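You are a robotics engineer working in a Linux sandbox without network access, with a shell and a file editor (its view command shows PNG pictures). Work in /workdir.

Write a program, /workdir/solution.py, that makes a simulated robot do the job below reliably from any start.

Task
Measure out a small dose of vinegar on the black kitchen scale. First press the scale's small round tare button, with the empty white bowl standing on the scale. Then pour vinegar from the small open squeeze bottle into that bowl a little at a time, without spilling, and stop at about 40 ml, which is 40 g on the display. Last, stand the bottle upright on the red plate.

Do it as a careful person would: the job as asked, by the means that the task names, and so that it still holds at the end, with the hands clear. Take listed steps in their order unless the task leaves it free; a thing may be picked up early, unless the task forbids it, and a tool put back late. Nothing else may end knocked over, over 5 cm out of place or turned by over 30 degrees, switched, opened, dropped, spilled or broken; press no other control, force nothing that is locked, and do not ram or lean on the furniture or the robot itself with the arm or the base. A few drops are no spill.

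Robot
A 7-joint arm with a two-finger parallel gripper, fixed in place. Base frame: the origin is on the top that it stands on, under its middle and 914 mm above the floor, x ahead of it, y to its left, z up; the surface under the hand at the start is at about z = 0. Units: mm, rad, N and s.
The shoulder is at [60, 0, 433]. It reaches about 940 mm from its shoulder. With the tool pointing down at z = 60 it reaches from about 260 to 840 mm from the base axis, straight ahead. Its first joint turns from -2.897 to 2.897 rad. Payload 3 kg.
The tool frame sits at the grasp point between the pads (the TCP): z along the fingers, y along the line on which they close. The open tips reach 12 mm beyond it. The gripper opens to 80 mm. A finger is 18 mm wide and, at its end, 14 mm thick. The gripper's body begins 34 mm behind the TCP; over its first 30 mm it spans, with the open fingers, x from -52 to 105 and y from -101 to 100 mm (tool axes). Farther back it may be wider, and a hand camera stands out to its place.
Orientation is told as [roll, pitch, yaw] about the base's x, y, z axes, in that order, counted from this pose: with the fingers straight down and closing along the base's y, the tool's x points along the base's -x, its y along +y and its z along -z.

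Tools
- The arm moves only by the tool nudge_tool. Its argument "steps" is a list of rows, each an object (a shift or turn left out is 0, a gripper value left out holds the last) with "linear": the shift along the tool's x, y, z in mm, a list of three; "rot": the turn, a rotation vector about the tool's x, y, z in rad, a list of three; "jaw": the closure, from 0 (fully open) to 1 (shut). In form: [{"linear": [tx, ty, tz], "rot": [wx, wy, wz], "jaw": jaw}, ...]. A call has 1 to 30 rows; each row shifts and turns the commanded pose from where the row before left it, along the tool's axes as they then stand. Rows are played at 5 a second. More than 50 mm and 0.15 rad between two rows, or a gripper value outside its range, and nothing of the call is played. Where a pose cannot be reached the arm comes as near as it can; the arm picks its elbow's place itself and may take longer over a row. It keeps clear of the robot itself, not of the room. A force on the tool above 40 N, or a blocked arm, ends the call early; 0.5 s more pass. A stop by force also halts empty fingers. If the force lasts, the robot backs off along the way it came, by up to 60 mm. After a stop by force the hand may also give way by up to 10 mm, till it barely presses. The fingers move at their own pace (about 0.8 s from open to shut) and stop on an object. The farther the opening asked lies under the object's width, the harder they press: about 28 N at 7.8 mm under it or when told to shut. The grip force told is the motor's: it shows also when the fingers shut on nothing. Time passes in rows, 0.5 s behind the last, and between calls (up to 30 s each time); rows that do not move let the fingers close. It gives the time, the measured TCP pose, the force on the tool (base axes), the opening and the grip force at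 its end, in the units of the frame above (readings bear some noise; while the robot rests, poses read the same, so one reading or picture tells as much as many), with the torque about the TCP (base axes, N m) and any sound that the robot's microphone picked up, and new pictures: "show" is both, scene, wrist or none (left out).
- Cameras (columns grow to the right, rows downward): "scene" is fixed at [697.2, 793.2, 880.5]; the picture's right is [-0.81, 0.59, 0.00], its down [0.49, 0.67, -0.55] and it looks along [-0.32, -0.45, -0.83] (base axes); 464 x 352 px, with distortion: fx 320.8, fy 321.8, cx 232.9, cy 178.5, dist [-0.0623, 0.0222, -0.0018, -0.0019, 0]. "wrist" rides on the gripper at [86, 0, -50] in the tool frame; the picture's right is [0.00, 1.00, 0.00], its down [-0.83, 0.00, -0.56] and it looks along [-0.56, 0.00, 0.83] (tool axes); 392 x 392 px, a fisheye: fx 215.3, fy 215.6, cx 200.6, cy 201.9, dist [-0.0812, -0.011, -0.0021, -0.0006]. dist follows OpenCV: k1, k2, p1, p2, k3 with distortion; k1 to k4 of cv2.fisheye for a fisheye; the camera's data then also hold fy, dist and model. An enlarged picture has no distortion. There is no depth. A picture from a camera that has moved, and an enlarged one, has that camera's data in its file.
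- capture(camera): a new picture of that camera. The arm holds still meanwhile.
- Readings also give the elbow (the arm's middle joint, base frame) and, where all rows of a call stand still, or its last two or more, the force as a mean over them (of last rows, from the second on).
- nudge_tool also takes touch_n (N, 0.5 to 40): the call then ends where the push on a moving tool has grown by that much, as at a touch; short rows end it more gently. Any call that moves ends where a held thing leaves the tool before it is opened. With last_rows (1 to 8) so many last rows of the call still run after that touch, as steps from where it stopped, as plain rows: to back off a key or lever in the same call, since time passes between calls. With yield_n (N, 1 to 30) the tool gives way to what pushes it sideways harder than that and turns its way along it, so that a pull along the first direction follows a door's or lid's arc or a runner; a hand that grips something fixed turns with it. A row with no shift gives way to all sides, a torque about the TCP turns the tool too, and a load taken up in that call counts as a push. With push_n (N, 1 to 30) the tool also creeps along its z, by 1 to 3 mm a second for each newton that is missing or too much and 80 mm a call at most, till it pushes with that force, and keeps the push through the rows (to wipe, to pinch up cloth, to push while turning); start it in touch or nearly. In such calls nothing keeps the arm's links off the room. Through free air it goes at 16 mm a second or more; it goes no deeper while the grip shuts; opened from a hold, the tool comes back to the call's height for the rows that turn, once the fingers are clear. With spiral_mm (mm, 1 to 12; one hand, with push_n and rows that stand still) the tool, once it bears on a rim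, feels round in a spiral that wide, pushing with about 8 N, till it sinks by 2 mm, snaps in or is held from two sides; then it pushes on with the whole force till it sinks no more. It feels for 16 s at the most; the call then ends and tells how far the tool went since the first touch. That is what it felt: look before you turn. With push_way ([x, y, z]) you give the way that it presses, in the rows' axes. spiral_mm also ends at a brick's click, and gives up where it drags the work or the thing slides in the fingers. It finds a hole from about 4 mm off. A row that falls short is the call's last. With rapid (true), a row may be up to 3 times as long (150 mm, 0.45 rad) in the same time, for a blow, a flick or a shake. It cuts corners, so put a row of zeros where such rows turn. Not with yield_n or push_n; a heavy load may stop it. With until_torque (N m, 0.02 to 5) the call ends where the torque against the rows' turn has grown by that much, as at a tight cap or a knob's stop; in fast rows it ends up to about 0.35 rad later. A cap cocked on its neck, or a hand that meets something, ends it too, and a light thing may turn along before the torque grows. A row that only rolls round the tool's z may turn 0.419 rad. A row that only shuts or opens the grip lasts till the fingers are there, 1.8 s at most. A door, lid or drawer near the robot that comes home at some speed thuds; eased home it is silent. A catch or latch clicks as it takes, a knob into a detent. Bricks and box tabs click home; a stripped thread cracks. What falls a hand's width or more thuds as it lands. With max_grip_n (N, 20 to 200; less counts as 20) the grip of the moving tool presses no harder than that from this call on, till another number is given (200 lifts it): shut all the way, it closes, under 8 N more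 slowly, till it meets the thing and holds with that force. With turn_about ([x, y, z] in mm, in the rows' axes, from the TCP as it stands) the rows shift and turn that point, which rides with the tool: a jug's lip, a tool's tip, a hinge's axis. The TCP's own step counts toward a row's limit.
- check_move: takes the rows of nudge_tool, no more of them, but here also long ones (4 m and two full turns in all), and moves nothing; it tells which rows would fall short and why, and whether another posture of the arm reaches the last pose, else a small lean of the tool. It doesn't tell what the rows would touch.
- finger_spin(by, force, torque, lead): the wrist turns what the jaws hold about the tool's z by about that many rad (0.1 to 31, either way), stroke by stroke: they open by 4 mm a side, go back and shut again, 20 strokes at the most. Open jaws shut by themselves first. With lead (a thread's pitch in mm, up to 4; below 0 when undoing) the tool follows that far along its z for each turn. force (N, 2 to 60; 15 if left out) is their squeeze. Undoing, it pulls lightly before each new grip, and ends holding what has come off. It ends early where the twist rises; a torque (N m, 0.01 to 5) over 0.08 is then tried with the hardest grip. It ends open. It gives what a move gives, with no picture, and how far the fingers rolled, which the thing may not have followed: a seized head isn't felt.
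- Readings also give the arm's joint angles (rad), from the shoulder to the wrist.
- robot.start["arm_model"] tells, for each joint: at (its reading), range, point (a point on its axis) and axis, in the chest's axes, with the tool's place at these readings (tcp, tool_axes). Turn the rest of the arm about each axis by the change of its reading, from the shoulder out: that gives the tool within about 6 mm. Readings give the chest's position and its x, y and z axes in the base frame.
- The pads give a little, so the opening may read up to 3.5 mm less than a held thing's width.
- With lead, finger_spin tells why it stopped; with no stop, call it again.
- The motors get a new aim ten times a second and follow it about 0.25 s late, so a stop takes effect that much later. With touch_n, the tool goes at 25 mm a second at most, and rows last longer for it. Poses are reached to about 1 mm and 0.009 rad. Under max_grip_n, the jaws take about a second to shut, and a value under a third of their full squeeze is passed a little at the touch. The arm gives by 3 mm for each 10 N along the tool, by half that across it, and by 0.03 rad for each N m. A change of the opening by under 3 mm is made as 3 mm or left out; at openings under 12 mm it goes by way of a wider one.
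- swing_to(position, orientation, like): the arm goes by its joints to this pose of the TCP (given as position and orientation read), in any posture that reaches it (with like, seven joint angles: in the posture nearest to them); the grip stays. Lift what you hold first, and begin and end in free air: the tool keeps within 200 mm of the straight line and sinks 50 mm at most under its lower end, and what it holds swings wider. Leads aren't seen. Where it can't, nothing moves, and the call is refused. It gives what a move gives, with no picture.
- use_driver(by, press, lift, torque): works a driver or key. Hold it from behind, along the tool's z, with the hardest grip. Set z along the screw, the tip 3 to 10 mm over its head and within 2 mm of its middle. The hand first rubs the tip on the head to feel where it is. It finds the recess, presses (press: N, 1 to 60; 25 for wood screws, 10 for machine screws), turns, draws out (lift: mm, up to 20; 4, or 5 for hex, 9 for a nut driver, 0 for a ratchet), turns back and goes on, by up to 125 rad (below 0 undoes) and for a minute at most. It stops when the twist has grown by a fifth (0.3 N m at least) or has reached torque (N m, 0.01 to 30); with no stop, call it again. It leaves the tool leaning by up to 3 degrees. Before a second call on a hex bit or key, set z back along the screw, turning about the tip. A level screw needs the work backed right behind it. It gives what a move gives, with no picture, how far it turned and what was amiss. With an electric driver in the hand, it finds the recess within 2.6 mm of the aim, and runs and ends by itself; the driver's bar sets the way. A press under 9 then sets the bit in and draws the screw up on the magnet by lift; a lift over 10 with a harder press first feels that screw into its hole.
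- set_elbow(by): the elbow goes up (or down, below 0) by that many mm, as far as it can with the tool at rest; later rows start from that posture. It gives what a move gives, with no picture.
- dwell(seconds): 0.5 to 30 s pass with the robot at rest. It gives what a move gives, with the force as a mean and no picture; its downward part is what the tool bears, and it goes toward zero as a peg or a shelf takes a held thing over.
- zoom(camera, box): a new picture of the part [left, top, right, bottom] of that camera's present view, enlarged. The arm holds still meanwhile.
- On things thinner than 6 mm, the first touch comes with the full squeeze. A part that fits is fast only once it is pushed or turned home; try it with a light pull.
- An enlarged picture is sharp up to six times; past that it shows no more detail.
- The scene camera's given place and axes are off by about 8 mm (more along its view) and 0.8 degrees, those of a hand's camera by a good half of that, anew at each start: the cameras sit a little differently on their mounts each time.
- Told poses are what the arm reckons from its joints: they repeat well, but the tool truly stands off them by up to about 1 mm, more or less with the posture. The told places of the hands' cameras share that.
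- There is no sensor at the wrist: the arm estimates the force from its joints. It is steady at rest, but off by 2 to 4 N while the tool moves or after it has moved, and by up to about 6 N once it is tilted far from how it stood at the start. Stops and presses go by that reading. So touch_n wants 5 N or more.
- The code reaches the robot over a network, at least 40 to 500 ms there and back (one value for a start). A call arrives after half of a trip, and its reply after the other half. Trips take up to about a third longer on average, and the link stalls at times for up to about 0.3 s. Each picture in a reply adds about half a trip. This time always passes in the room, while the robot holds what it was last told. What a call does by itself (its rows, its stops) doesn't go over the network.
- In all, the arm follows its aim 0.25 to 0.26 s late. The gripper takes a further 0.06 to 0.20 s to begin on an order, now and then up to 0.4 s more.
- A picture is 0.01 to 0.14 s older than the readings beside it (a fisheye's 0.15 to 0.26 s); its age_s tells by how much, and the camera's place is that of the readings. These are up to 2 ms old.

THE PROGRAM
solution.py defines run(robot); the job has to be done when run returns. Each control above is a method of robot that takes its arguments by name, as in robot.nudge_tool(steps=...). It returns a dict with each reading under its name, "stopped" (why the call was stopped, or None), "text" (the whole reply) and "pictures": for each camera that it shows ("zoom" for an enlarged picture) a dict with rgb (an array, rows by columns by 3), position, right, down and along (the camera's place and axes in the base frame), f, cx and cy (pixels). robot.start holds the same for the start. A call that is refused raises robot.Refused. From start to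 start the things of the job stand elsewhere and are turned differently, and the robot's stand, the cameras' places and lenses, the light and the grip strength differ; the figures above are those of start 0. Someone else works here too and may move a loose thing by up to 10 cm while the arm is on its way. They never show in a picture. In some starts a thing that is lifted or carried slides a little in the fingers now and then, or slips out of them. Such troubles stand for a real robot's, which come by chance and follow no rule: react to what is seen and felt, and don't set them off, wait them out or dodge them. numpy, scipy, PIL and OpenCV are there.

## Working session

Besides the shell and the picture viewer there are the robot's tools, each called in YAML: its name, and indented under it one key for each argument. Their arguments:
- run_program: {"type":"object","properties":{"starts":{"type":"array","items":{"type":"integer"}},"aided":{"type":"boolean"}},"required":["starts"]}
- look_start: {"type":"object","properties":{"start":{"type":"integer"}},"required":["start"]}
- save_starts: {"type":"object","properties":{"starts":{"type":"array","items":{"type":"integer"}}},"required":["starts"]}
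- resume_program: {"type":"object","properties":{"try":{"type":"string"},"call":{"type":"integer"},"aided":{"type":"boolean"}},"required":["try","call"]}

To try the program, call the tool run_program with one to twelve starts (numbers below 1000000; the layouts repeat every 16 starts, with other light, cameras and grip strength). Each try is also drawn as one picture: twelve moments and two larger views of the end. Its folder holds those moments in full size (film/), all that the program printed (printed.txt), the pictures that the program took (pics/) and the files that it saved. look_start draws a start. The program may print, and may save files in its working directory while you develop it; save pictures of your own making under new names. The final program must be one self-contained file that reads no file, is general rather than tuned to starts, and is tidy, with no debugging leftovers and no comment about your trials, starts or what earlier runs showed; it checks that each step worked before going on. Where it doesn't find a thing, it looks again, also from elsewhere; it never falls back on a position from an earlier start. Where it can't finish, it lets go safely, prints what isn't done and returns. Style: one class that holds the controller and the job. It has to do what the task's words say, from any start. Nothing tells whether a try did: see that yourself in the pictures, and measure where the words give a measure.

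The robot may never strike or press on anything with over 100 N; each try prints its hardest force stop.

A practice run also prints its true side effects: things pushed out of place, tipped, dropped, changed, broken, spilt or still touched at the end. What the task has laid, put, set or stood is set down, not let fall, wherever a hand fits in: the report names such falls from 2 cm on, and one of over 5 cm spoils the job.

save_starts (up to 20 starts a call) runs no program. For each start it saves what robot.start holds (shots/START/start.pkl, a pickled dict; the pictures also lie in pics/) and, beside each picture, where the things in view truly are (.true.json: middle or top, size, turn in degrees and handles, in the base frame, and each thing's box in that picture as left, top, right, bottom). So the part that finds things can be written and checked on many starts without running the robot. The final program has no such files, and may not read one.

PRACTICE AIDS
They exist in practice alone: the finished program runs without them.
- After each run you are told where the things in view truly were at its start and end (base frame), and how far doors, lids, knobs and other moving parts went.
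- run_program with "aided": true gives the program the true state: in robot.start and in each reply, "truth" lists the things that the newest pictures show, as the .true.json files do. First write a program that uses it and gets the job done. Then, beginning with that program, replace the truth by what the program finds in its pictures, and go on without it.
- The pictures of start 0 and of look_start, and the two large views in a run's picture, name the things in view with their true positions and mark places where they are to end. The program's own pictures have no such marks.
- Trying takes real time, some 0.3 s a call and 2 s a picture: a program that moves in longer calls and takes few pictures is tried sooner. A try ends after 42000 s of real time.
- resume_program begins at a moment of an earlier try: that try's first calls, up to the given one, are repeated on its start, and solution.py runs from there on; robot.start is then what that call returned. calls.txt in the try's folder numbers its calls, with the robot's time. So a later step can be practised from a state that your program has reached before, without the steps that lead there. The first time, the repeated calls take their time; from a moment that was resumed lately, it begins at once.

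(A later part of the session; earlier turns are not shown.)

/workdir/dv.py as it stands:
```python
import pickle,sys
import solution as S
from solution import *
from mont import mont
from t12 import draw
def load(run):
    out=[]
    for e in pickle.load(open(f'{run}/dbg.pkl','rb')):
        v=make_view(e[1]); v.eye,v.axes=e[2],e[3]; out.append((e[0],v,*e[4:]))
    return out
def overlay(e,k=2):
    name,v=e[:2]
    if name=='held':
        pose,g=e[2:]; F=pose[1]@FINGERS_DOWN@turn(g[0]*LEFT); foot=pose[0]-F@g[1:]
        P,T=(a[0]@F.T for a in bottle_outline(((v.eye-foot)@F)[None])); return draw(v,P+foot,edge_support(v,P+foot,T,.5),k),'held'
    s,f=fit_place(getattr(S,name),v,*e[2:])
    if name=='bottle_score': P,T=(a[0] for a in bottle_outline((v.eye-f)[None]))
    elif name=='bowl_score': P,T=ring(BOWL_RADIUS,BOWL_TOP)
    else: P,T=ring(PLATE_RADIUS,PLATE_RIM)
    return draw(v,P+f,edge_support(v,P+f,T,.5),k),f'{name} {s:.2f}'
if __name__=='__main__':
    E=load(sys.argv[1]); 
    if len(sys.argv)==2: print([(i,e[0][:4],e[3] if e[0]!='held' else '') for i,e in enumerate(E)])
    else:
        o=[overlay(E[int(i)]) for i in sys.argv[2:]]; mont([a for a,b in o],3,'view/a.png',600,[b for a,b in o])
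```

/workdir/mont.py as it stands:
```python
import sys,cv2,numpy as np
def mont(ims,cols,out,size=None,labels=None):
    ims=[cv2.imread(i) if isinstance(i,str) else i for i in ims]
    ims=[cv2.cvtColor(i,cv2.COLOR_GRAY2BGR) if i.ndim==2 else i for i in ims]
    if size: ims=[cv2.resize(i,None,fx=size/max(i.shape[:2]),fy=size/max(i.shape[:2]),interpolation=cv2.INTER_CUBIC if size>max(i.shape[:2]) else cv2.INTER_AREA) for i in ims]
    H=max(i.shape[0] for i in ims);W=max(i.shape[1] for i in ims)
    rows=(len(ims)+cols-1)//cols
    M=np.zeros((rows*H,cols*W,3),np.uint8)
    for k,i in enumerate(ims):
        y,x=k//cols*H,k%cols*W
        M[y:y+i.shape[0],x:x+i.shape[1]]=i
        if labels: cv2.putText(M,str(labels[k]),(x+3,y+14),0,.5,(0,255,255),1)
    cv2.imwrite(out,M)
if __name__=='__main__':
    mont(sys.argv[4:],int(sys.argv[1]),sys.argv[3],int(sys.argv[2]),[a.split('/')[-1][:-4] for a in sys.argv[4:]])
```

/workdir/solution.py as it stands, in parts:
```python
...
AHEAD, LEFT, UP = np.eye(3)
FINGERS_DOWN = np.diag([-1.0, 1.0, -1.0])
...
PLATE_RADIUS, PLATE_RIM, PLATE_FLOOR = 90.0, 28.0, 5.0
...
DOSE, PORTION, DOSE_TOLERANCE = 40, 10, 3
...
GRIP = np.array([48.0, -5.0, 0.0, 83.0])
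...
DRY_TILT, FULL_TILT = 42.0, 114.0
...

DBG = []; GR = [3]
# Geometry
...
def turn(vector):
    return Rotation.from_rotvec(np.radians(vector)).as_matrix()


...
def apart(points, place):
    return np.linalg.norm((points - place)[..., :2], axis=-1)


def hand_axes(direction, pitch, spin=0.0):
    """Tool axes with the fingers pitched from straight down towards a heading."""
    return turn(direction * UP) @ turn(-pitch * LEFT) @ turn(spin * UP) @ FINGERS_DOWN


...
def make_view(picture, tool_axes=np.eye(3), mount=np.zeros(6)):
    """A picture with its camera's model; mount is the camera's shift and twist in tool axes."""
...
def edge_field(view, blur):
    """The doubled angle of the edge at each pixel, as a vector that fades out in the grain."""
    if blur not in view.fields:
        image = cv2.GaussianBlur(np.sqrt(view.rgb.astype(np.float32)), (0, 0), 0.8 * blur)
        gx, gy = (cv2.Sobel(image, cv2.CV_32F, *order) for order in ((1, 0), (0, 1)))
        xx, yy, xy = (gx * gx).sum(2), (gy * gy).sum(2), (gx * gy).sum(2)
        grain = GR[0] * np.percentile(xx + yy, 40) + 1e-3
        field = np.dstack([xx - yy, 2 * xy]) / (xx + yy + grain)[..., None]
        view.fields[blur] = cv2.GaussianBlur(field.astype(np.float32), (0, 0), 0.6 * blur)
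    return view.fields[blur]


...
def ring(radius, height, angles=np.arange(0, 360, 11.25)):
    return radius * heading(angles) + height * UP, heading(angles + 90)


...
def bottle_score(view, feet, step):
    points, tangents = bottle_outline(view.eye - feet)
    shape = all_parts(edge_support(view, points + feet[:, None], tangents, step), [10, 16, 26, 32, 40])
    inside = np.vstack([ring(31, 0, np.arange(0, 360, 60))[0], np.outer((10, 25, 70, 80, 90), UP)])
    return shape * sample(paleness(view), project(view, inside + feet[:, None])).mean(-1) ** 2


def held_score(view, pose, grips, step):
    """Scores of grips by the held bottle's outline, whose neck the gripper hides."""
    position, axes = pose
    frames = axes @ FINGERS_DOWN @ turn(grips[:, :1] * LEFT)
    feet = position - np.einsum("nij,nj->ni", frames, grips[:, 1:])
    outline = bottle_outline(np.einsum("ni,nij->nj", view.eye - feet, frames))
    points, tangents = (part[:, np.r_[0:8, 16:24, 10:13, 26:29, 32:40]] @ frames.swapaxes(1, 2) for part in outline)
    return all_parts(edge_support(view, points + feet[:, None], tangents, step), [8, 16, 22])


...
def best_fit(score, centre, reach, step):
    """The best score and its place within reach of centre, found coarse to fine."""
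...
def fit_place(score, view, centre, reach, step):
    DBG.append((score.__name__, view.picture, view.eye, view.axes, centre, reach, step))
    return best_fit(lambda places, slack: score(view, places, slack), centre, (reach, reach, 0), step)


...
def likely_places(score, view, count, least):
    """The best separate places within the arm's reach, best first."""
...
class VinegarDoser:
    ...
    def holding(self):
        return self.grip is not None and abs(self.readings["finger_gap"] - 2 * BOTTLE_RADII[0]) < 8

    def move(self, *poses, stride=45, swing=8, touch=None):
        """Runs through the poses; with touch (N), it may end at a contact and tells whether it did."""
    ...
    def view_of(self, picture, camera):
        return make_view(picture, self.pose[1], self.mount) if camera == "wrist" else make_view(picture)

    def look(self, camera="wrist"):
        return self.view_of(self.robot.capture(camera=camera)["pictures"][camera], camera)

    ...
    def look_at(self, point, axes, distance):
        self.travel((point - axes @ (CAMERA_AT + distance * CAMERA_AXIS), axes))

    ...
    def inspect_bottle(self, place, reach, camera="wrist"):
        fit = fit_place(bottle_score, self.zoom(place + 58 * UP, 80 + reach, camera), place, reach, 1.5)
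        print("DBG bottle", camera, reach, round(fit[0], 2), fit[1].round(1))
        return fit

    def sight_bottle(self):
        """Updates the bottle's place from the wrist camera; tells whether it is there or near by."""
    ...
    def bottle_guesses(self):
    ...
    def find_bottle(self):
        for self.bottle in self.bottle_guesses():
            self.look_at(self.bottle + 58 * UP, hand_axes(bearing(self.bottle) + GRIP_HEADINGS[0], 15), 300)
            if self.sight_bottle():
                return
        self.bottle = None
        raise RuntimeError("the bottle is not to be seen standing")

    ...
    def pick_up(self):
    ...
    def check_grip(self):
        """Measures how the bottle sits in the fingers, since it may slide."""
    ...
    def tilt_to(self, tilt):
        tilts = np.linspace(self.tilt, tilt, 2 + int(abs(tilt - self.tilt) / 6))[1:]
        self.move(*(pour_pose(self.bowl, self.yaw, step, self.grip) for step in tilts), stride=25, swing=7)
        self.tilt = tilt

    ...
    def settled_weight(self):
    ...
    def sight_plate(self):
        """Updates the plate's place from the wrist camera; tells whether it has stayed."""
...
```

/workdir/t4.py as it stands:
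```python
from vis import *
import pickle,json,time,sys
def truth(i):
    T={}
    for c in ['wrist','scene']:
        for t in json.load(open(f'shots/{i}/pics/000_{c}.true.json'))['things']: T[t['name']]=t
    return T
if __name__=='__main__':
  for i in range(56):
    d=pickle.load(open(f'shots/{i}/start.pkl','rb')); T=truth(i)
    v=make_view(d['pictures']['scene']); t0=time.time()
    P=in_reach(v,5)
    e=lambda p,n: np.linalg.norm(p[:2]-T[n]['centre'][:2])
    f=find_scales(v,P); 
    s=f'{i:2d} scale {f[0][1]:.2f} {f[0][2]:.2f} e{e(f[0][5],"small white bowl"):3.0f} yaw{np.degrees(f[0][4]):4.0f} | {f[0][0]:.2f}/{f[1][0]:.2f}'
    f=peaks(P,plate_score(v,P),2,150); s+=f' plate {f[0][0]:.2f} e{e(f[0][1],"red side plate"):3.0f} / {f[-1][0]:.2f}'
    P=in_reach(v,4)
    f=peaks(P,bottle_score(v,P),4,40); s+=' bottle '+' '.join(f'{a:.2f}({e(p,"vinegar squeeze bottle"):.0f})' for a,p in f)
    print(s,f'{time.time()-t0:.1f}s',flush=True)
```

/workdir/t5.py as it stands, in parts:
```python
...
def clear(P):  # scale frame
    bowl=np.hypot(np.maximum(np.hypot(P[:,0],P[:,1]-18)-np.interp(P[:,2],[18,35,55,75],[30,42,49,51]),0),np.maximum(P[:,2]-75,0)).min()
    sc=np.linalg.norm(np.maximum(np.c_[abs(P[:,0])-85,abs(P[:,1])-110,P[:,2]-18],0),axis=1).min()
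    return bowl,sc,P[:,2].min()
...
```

```bash
cd /workdir && grep -v "DBG pour" runs/009_start0/printed.txt | head -70 | cut -c1-200; grep "DBG pour\|portion" runs/009_start0/printed.txt | awk '{printf "%s/%s/%s ", $3,$4,$5}'; python3 dv.py runs/009_start0 | cut -c1-700
```

```text
DBG plate [352. 340.   0.] [0.98]
DBG bottle scene 24 0.67 [556.6 420.1   0. ]
DBG scale 0.92 0.73 [0.93, 0.35] [516. 648.   0.] [594.5 584.9   0. ] 48.6
DBG display 0.99 [594.9 584.5   0. ] 49.3
DBG display 0.99 [599.  585.6   0. ] 49.3
DBG display 1.0 [598.3 588.6   0. ] 49.3
DBG calib [ -1.05   0.43  -1.63  -0.07  -0.11  -0.   596.47 586.91  49.35] 0.19 0.31
DBG bowl 0.68 [521.04 653.96   0.  ]
DBG bottle wrist 30 0.7 [551.8 413.8   0. ]
DBG room -50 44
DBG before tare 135 [596.8 585.8   0. ] 49.4
DBG move [638. 583.  32.] 5.0 0.7 stopped in row 16: the force on the tool changed by as much as was asked; the commanded pose now lies on the row's line, as far along as the tool got [0.742, 1.518, 0
DBG press [ 0.1  1.6 -2.5] click [-0.3, -0.9, 3.6]
The scale is tared.
DBG move [597. 291. 229.] 2.8 1.1 None [0.003, 0.508, 0.469, 2.005, 0.038, 0.663, -1.532] [-0.3, 0.3, 1.4]
DBG bottle wrist 30 0.72 [551.4 413.8   0. ]
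DBG plate 0.99 [351. 322.   0.]
DBG bottle wrist 30 0.68 [552.1 414.5   0. ]
DBG bottle wrist 3 0.5 [551.8 417.1   0. ]
DBG grip 70 49.4 27.9
DBG held 0.59 [34.5  5.   2.  91. ] 49.4 63.9
DBG held 0.67 [43. -2.  2. 87.] 49.4 67.8
DBG move [551. 611. 277.] 2.1 0.5 None [0.265, 1.1, 0.812, 1.182, 0.065, 0.983, -1.559] [2.3, -0.7, -2.8]
DBG bowl 0.83 [518.54 654.96   0.  ]
DBG held 0.74 [42.  -0.5  2.  86.5] 49.1 72.3
DBG held 0.82 [46.  -4.   1.5 86.5] 49.1 82.0
DBG portion 13
DBG held 0.77 [42.5 -1.   1.5 88.5] 48.9 148.8
DBG portion 21
DBG held 0.76 [43.5 -2.   1.5 88. ] 48.9 158.1
DBG portion 30
DBG held 0.74 [47.5 -5.   1.  87. ] 48.9 183.8
DBG portion 40
The display shows 40 g.
DBG sight plate 0.82 [345. 322.   0.]
DBG held 0.72 [33.5  5.5  1.5 92. ] 48.9 246.9
DBG sight plate 0.78 [344. 326.   0.]
DBG held 0.74 [42.  -2.   1.  87.5] 48.9 250.5
DBG move [344. 324.  82.] 8.8 0.0 stopped in row 12: the force on the tool changed by as much as was asked; the commanded pose now lies on the row's line, as far along as the tool got [-0.445, 0.979, 
DBG set down [ 0.2  1.  -1.3]
DBG sight plate 0.87 [346. 321.   0.]
DBG bottle wrist 30 0.38 [346.6 320.4   5. ]
DBG bottle wrist 30 0.38 [347.4 319.9   5. ]
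Trouble: the bottle is not seen standing on the plate
DBG bottle wrist 30 0.4 [346.6 320.    5. ]
DBG bottle wrist 30 0.39 [346.9 320.4   5. ]
DBG bottle scene 24 0.18 [410.5 -15.4   0. ]
DBG bottle scene 24 0.3 [348.8 729.1   0. ]
DBG bottle scene 24 0.28 [517.6 668.4   0. ]
DBG bottle scene 24 0.17 [ 296.4 -242.     0. ]
DBG bottle scene 24 0.21 [-119.2 -378.9    0. ]
DBG bottle wrist 24 0.46 [344.  325.4   0. ]
DBG bottle wrist 24 0.15 [488.5 791.2   0. ]
DBG bottle wrist 30 0.46 [344.4 324.6   0. ]
DBG bottle wrist 30 0.46 [344.4 324.8   0. ]
DBG plate 0.86 [346. 320.   0.]
DBG bottle wrist 30 0.45 [342.1 331.5   0. ]
DBG bottle wrist 30 0.47 [341.6 331.6   0. ]
DBG bottle wrist 3 0.27 [344.6 326.4   0. ]
DBG bottle wrist 30 0.46 [345.  325.2   0. ]
DBG bottle wrist 30 0.46 [345.1 325.6   0. ]
DBG bottle wrist 3 0.26 [344.8 326.    0. ]
DBG bottle wrist 30 0.48 [342.9 331.6   0. ]
DBG bottle wrist 30 0.48 [342.1 331.4   0. ]
DBG bottle wrist 3 0.26 [345.1 326.5   0. ]
DBG bottle wrist 30 0.45 [345.1 325.4   0. ]
DBG bottle wrist 30 0.45 [345.1 325.1   0. ]
DBG bottle wrist 3 0.25 [344.4 327.    0. ]
Trouble: the bottle does not stay in its place
DBG bottle wrist 30 0.47 [344.4 324.4   0. ]
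85.2/42.0/0 86.5/42.0/0 87.6/44.5/0 89.0/44.5/0 90.0/47.0/0 91.4/47.0/0 92.5/49.5/0 93.8/49.5/0 95.2/49.5/0 96.3/52.0/0 97.7/52.0/0 98.8/54.5/0 100.1/54.5/0 101.5/54.5/0 102.6/57.0/0 104.0/57.0/0 105.0/59.5/0 106.4/59.5/0 107.5/62.0/0 108.9/62.0/0 110.2/64.5/0 111.6/64.5/0 113.0/64.5/0 114.0/67.0/0 115.4/67.0/0 116.5/69.5/0 117.9/69.5/0 119.1/72.0/0 120.5/72.0/0 121.6/74.5/0 123.0/74.5/0 124.0/77.0/0 125.4/77.0/0 126.7/79.5/0 128.1/79.5/0 129.4/79.5/0 130.5/82.0/0 131.9/82.0/2 133.3/82.0/3 134.7/82.0/3 136.1/82.0/4 137.5/82.0/4 138.6/84.5/7 140.0/84.5/13 13// 152.6/83.0/19 154.0/83.0/22 21// 161.5/81.5/21 162.9/81.5/21 164.0/82.9/21 165.4/82.9/21 166.4/84.2/22 167.8/84.2/23 169.2/84.2/24 170.6/84.2/25 172.0/84.2/25 173.1/85.3/26 174.5/85.3/27 175.8/85.3/27 177.2/85.3/27 178.3/86.2/28 179.7/86.2/30 30// 187.3/84.7/30 188.7/84.7/30 189.8/85.4/30 191.1/85.4/30 192.5/85.4/30 193.6/86.1/30 195.0/86.1/30 196.1/86.9/30 197.4/86.9/30 198.8/86.9/30 199.9/87.6/30 201.3/87.6/30 202.4/88.3/30 203.8/88.3/31 205.2/88.3/31 206.6/88.3/31 207.7/88.9/31 209.1/88.9/31 210.1/89.6/31 211.5/89.6/31 212.6/90.2/31 214.0/90.2/33 215.3/90.2/33 216.7/90.2/33 217.8/90.7/33 219.2/90.7/34 220.6/90.7/34 221.7/91.2/35 223.1/91.2/36 224.5/91.2/36 225.5/91.7/37 226.9/91.7/39 40// [(0, 'bott', 24), (1, 'bowl', 40), (2, 'bott', 30), (3, 'bott', 30), (4, 'plat', 130), (5, 'bott', 30), (6, 'bott', 3), (7, 'held', ''), (8, 'held', ''), (9, 'bowl', 120), (10, 'held', ''), (11, 'held', ''), (12, 'held', ''), (13, 'held', ''), (14, 'held', ''), (15, 'plat', 130), (16, 'held', ''), (17, 'plat', 130), (18, 'held', ''), (19, 'plat', 130), (20, 'bott', 30), (21, 'bott', 130), (22, 'bott', 30), (23, 'bott', 30), (24, 'bott', 130), (25, 'bott', 30), (26, 'bott', 24), (27, 'bott', 24), (28, 'bott', 24), (29, 'bott', 24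), (30, 'bott', 24), (31, 'bott', 24), (32, 'bott', 24), (33, 'bott', 30), (34, 'bott', 130), (35, 'bott', 30), (36, 'plat', 130), (37, 'bott', 30), (38, 'bott', 130)
```

View /workdir/runs/009_start0/film.png

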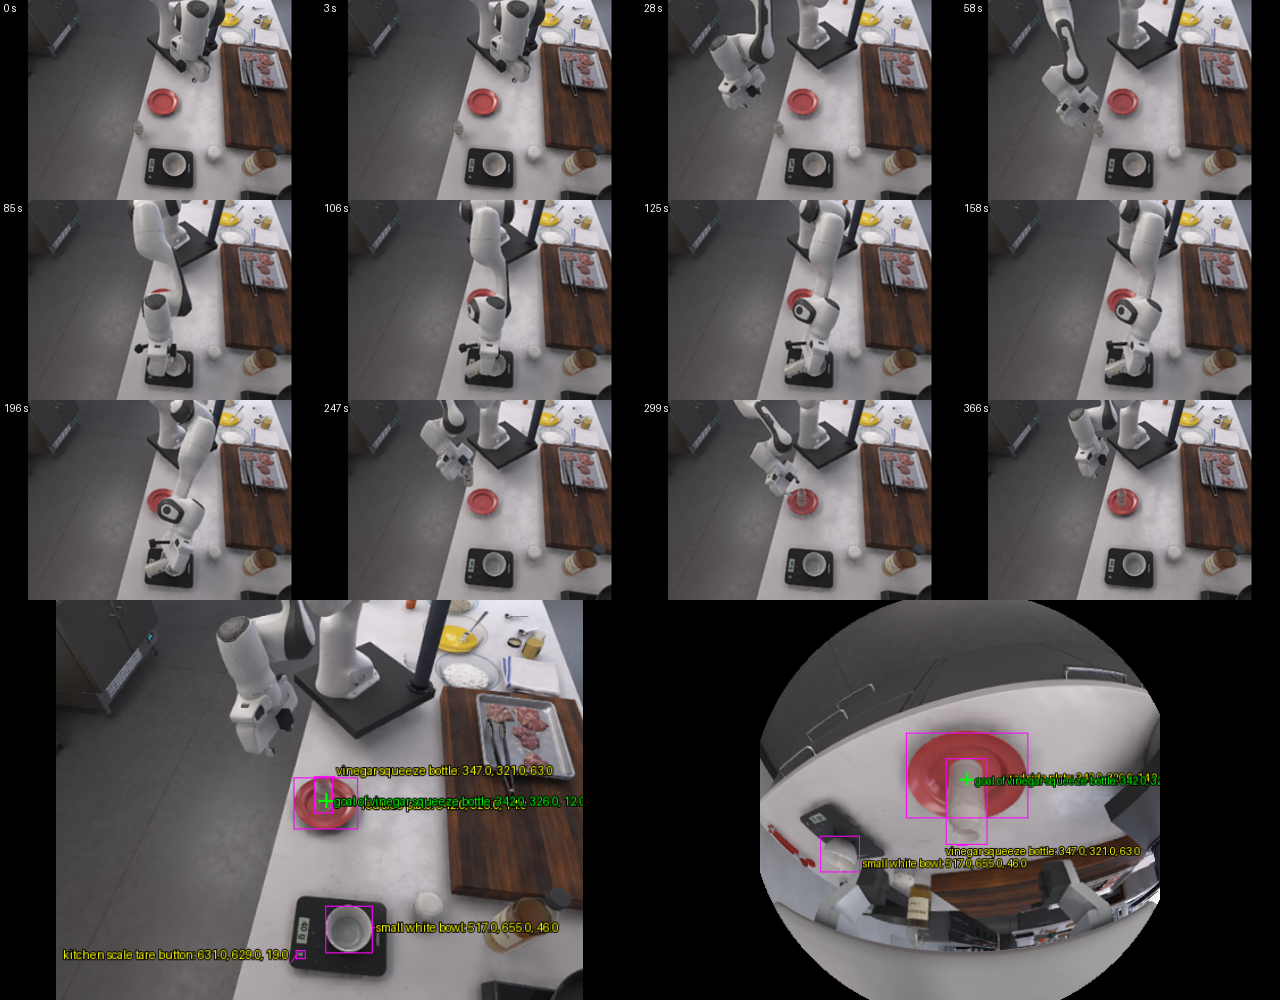

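```bash
cd /workdir && python3 dv.py runs/009_start0 7 8 11 14 16 18
```

```text
(no output)
```

View /workdir/view/a.png

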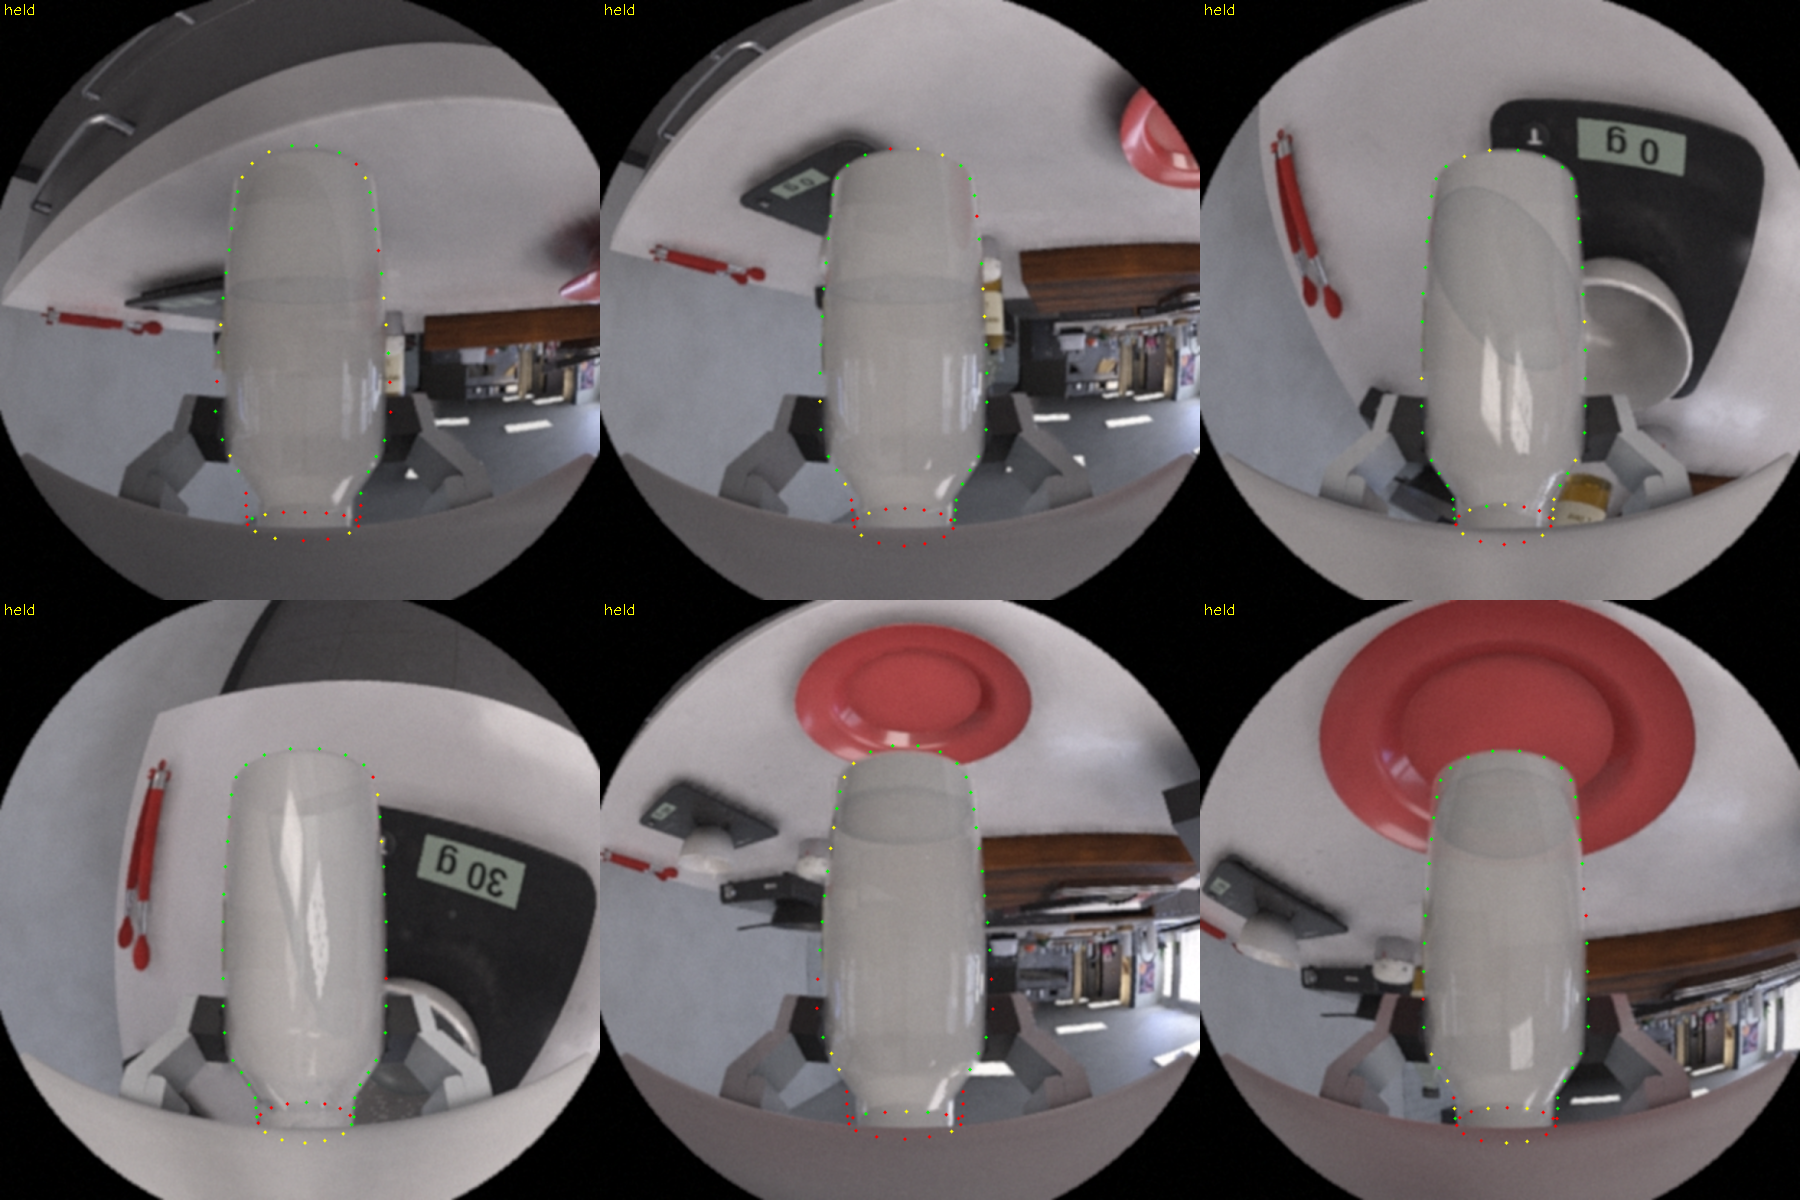

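```bash
cd /workdir && python3 - <<'E'
s=open('solution.py').read()
def rep(a,b,n=1):
    global s
    assert s.count(a)==n,(a,s.count(a))
    s=s.replace(a,b)
rep('''        field = np.dstack([xx - yy, 2 * xy]) / (xx + yy + grain)[..., None]
''','''        strongest = cv2.dilate(xx + yy, np.ones((2 * GR[1] * blur + 1,) * 2, np.uint8))
        field = np.dstack([xx - yy, 2 * xy]) / (strongest + grain)[..., None]
''')
rep("GR = [3]","GR = [3, 0, 0.6]")
rep("(0, 0), 0.6 * blur)","(0, 0), GR[2] * blur)")
rep("np.r_[0:8, 16:24, 10:13, 26:29, 32:40]","np.r_[0:8, 16:24, 8:15, 24:31, 32:40]")
rep("[8, 16, 22])","[8, 16, 23, 30])")
rep('''    inside = np.vstack([ring(31, 0, np.arange(0, 360, 60))[0], np.outer((10, 25, 70, 80, 90), UP)])
''','''    inside = np.outer((10, 25, 70, 80, 90), UP)
''')
open('solution.py','w').write(s)
E
cat > t14.py <<'E'
from dv import *
import time
H=[[(e[1],e[2]) for e in load('runs/009_start0') if e[0]=='held']]
H.append([(make_view(r['pictures']['wrist'],pose[1],np.array([0,-3.,0,0,0,0])),pose) for n,r,pose in pickle.load(open('runs/004_start31/log.pkl','rb')) if n in('g3','lift','p0','w78','w86','w94','w100','pl0','pl1')])
B=[e for e in load('runs/008_start0') if e[0]=='bottle_score' and e[3]==120]
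if __name__=='__main__':
 for gr in ([3,0,.6],[3,1,.6],[3,1,.3],[3,2,.3],[3,2,.6]):
  S.GR[:]=gr; print(gr)
  for h in H:
    out=[]
    for v,pose in h:
        v.fields.clear()
        f=lambda g,sl: held_score(v,pose,g,sl/2)
        s,g=best_fit(f,GRIP,(18,10,2,20),1.5); out.append([s,*g])
    out=np.array(out); print('  ',out.mean(0).round(2),out.std(0).round(2),out[:,1])
  o=[]
  for e in B: e[1].fields.clear(); s,p=fit_place(bottle_score,e[1],*e[2:]); o.append((round(float(s),2),round(apart(p,[551,414,0]))))
  print('  ',o)
E
python3 t14.py
```

```text
[3, 0, 0.6]
   [ 0.75 46.17 -4.17  1.29 85.67] [0.05 1.91 1.13 0.19 1.3 ] [49.125 48.375 44.625 45.375 48.    44.625 46.875 43.125 45.375]
   [ 7.000e-01  4.688e+01 -2.120e+00 -8.000e-02  8.075e+01] [0.05 0.68 1.31 0.46 1.44] [46.5   47.625 45.375 46.5   47.25  47.25  47.625 47.25  46.5  ]
   [(0.41, 35), (0.49, 2), (0.4, 34), (0.48, 2), (0.42, 30), (0.49, 3), (0.41, 30), (0.47, 12), (0.44, 9), (0.43, 36), (0.48, 11), (0.47, 16), (0.47, 9)]
[3, 1, 0.6]
   [ 0.53 47.67 -4.88  1.33 84.83] [0.04 1.49 0.97 0.19 0.87] [48.375 49.125 46.5   46.125 48.375 48.375 49.5   44.625 48.   ]
   [ 0.48 47.75 -2.46 -0.12 80.62] [0.05 0.95 1.   0.4  1.25] [47.25  48.    48.375 46.875 49.125 48.375 48.375 45.75  47.625]
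   [(0.31, 34), (0.33, 2), (0.3, 34), (0.32, 3), (0.31, 31), (0.33, 2), (0.31, 32), (0.32, 11), (0.29, 36), (0.32, 35), (0.31, 11), (0.31, 34), (0.29, 8)]
[3, 1, 0.3]
   [ 0.58 47.75 -4.88  1.33 84.67] [0.05 1.29 0.81 0.19 0.87] [48.375 49.125 47.625 46.125 48.    48.    49.125 45.    48.375]
   [ 5.200e-01  4.767e+01 -2.380e+00 -8.000e-02  8.038e+01] [0.07 1.23 0.61 0.42 0.97] [47.25  45.75  48.375 48.    49.125 47.625 49.5   45.75  47.625]
   [(0.34, 34), (0.35, 2), (0.32, 34), (0.34, 3), (0.33, 33), (0.35, 2), (0.32, 32), (0.34, 11), (0.31, 36), (0.35, 35), (0.35, 11), (0.33, 34), (0.32, 9)]
[3, 2, 0.3]
   [ 0.54 47.71 -4.83  1.33 84.83] [0.06 1.51 1.11 0.19 0.89] [48.375 49.5   46.5   45.375 49.125 48.375 49.125 45.375 47.625]
   [ 0.49 48.12 -2.33 -0.12 80.25] [0.06 1.09 0.74 0.47 0.77] [47.25  49.125 48.375 48.    49.125 48.375 49.5   45.75  47.625]
   [(0.29, 34), (0.3, 2), (0.29, 34), (0.29, 2), (0.29, 33), (0.3, 2), (0.29, 31), (0.28, 12), (0.28, 36), (0.3, 34), (0.27, 11), (0.29, 34), (0.27, 8)]
[3, 2, 0.6]
   [ 0.49 47.67 -4.88  1.33 84.83] [0.05 1.55 1.12 0.19 0.87] [48.375 49.125 46.5   45.375 48.75  48.375 49.5   45.    48.   ]
   [ 0.44 47.88 -2.42 -0.12 80.21] [0.05 0.97 0.82 0.47 0.77] [47.25  47.625 48.375 48.    48.375 48.375 49.5   45.75  47.625]
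   [(0.27, 34), (0.28, 2), (0.27, 34), (0.27, 2), (0.27, 30), (0.28, 2), (0.27, 31), (0.26, 11), (0.26, 36), (0.28, 35), (0.28, 2), (0.27, 34), (0.25, 32)]
```

```bash
cd /workdir && cat > t13.py <<'E'
import pickle,time,json,sys
import solution as S
from dv import *
from t4 import truth
for gr in ([3,0,.6],[3,1,.6],[1.5,1,.6]):
  S.GR[:]=gr
  for cam in ('scene','wrist'):
    out=[]
    for i in range(0,32):
        d=pickle.load(open(f'shots/{i}/start.pkl','rb')); T=truth(i); b=np.array(T['vinegar squeeze bottle']['centre'])
        v=make_view(d['pictures'][cam])
        c=list(likely_places(bottle_score,v,6,.05)); sc=bottle_score(v,np.array(c),4); ok=apart(np.array(c),b)<45
        out.append((ok.argmax() if ok.any() else 9,sc[ok].max() if ok.any() else 0,sc[~ok].max()))
    out=np.array(out); print(gr,cam,''.join(str(int(a)) for a in out[:,0]),np.percentile(out[:,1],[0,10,50]).round(2),np.percentile(out[:,2],[50,90,100]).round(2),flush=True)
  E=load('runs/009_start0')
  print([round(float(fit_place(bottle_score,e[1],*e[2:])[0]),2) for e in E[:40] if e[0]=='bottle_score' and e[3]<100])
E
python3 t13.py
```

```text
[3, 0, 0.6] scene 00100000000000000000100000000000 [0.32 0.33 0.57] [0.37 0.44 0.51]
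[3, 0, 0.6] wrist 00000000001100000000000000000010 [0.27 0.3  0.55] [0.31 0.38 0.44]
[0.67, 0.7, 0.72, 0.68, 0.5, 0.67, 0.68, 0.7, 0.71, 0.18, 0.32, 0.32, 0.17, 0.23, 0.73, 0.18, 0.76, 0.75, 0.72, 0.7]
[3, 1, 0.6] scene 00100000000000000000000000000000 [0.2  0.22 0.36] [0.24 0.28 0.31]
[3, 1, 0.6] wrist 00000000001100200000000000000010 [0.17 0.21 0.37] [0.22 0.27 0.33]
[0.41, 0.48, 0.49, 0.5, 0.31, 0.45, 0.43, 0.46, 0.46, 0.15, 0.22, 0.23, 0.12, 0.14, 0.47, 0.11, 0.49, 0.5, 0.47, 0.42]
[1.5, 1, 0.6] scene 00100000000020000000000000000000 [0.21 0.24 0.37] [0.25 0.29 0.33]
[1.5, 1, 0.6] wrist 00000000001200200000000000000010 [0.18 0.22 0.37] [0.23 0.31 0.36]
[0.41, 0.49, 0.5, 0.52, 0.32, 0.46, 0.44, 0.47, 0.47, 0.16, 0.25, 0.25, 0.14, 0.17, 0.47, 0.11, 0.5, 0.5, 0.47, 0.43]
```

```bash
cd /workdir && cat > ed.py <<'E'
class Ed:
    def __init__(s): s.s=open('/workdir/solution.py').read()
    def rep(s,a,b,n=1):
        assert s.s.count(a)==n,(a,s.s.count(a)); s.s=s.s.replace(a,b)
    def between(s,a,b,new):
        i=s.s.index(a); j=s.s.index(b,i); s.s=s.s[:i]+new+s.s[j:]
    def save(s): open('/workdir/solution.py','w').write(s.s); compile(s.s,'solution.py','exec')
E
python3 - <<'E'
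from ed import Ed
e=Ed(); rep,between=e.rep,e.between
rep("DBG = []; GR = [3, 0, 0.6]","DBG = []")
rep("GR[0] *","3 *"); rep("2 * GR[1] * blur + 1","2 * blur + 1"); rep("GR[2] *","0.6 *")
rep("likely_places(bowl_score, view, 8, 0.4)","likely_places(bowl_score, view, 8, 0.25)")
rep("guess[0] > 0.25","guess[0] > 0.12")
rep('''                    if score > 0.5:
                        return''','''                    if score > 0.35:
                        return''')
rep('''score < 0.85: print("DBG display"''','''score < 0.55: print("DBG display"''')
rep('''        if score < 0.55:
            return None''','''        if score < 0.35:
            return None''')
rep('''        if score < 0.5:
            raise RuntimeError("the bowl is not on''','''        if score < 0.28:
            raise RuntimeError("the bowl is not on''')
rep('''            if score < 0.5:
                self.bowl = expected''','''            if score < 0.3:
                self.bowl = expected''')
between("    def sight_bottle(","    def bottle_guesses(",'''    def sight_bottle(self):
        """Updates the bottle's place from the wrist camera; tells whether it is there or near by."""
        score, place = self.inspect_bottle(self.bottle, 30)
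        if score < 0.35:
            score, place = self.inspect_bottle(fit_place(bottle_score, self.look(), self.bottle, 130, 2)[1], 30)
        if score > 0.3:
            self.bottle = np.r_[place[:2], PLATE_FLOOR if apart(place, self.plate) < PLATE_RADIUS else 0]
        return score > 0.3

''')
rep("likely_places(bottle_score, survey, 5, 0.2)","likely_places(bottle_score, survey, 5, 0.13)")
rep("fits[-1][0] > 0.6","fits[-1][0] > 0.38")
rep("[:2] if score > 0.45","[:2] if score > 0.3")
rep("self.inspect_bottle(self.bottle, 3)[0] > 0.3","self.inspect_bottle(self.bottle, 3)[0] > 0.2")
rep('''        self.check_grip()
        self.move((self.aim[0] + 110''','''        self.move((self.aim[0] + 110''')
between("    def check_grip(","    # Pouring",'''    def check_grip(self):
        """Measures how the bottle sits in the fingers and tells whether it has slid."""
        view = self.look()
        score, grip = best_fit(lambda grips, slack: held_score(view, self.pose, grips, slack / 2),
                               self.grip * [1, 1, 0, 1], (18, 9, 3, 21), 1.5)
        DBG.append(("held", view.picture, view.eye, view.axes, self.pose, grip))
        print("DBG held", round(score, 2), grip.round(1), self.readings["finger_gap"], self.readings["clock"])
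        for t in self.truth:  # DBG
            if "vinegar" in t["name"]: F = self.pose[1] @ FINGERS_DOWN @ turn(48 * LEFT); print("   DBG truth", ((self.pose[0] - t["centre"]) @ F + 58 * UP).round(1), t["tilt"], round(np.degrees(np.arccos(F[2, 2])), 1))
        slid = score > 0.3 and (abs(grip - self.grip)[[0, 1, 3]] > 3.5).any()
        if slid:
            self.grip = grip
        return slid

''')
rep('''        return self.view_of(self.robot.capture(camera=camera)["pictures"][camera], camera)
''','''        reply = self.robot.capture(camera=camera)
        self.truth = reply.get("truth", [])  # DBG
        return self.view_of(reply["pictures"][camera], camera)
''')
rep('''            self.check_grip()
            self.tilt_to(running)
''','''            self.tilt_to(running - 6 if self.check_grip() else running)
''')
rep('''            self.move((position - 80 * axes[:, 2], axes), stride=25)
''','''            self.move((position + 80 * UP, axes), stride=25)
''')
rep("draws them back and up","lifts them clear")
rep('''        if not self.holding():
            self.pick_up()
        for _ in range(5):''','''        if not self.holding():
            if self.stands_on_plate():
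                return
            self.pick_up()
        for _ in range(5):''')
between("        self.look_at(self.bottle + 58 * UP, hand_axes(direction, 15), 300)","    def put_back",'''        if not self.stands_on_plate():
            raise RuntimeError("the bottle does not stand on the plate")

    def stands_on_plate(self):
        self.find_bottle()
        self.sight_plate()
        return apart(self.bottle, self.plate) < 30

''')
rep('''        print("Done.")
''','''        if abs(self.grams - DOSE) > DOSE_TOLERANCE:
            print(f"Not done: the dose is {self.grams} g instead of {DOSE} g")
        else:
            print(f"Done: {self.grams} g are in the bowl and the bottle stands on the plate.")
''')
between("        self.tilt_to(DRY_TILT)\n        grams = self.settled_weight()\n        self.tilt_to(0)","    # The plate",'''        self.tilt_to(DRY_TILT)
        self.grams = self.settled_weight()
        self.tilt_to(0)

''')
rep("self.grip = self.picked_from = None","self.grip = self.picked_from = self.grams = None")
rep('''    pickle.dump(DBG, open("dbg.pkl", "wb"))
''','''    pickle.dump(DBG, open("dbg.pkl", "wb"))
    print("DBG pours", " ".join(POURS))
''')
rep('''print("DBG pour", self.readings["clock"], round(self.tilt, 1), grams)''','''if grams: POURS.append(f"{self.tilt:.1f}/{grams}")  # DBG''')
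rep('''print("DBG portion", grams)''','''POURS.append(f"[{grams}]")  # DBG''')
rep("DBG = []","DBG = []; POURS = []")
rep('''round(twist, 1), stopped, self.readings''','''round(twist, 1), (stopped or "")[:50], self.readings''')
e.save()
E
```

```text
(no output)
```

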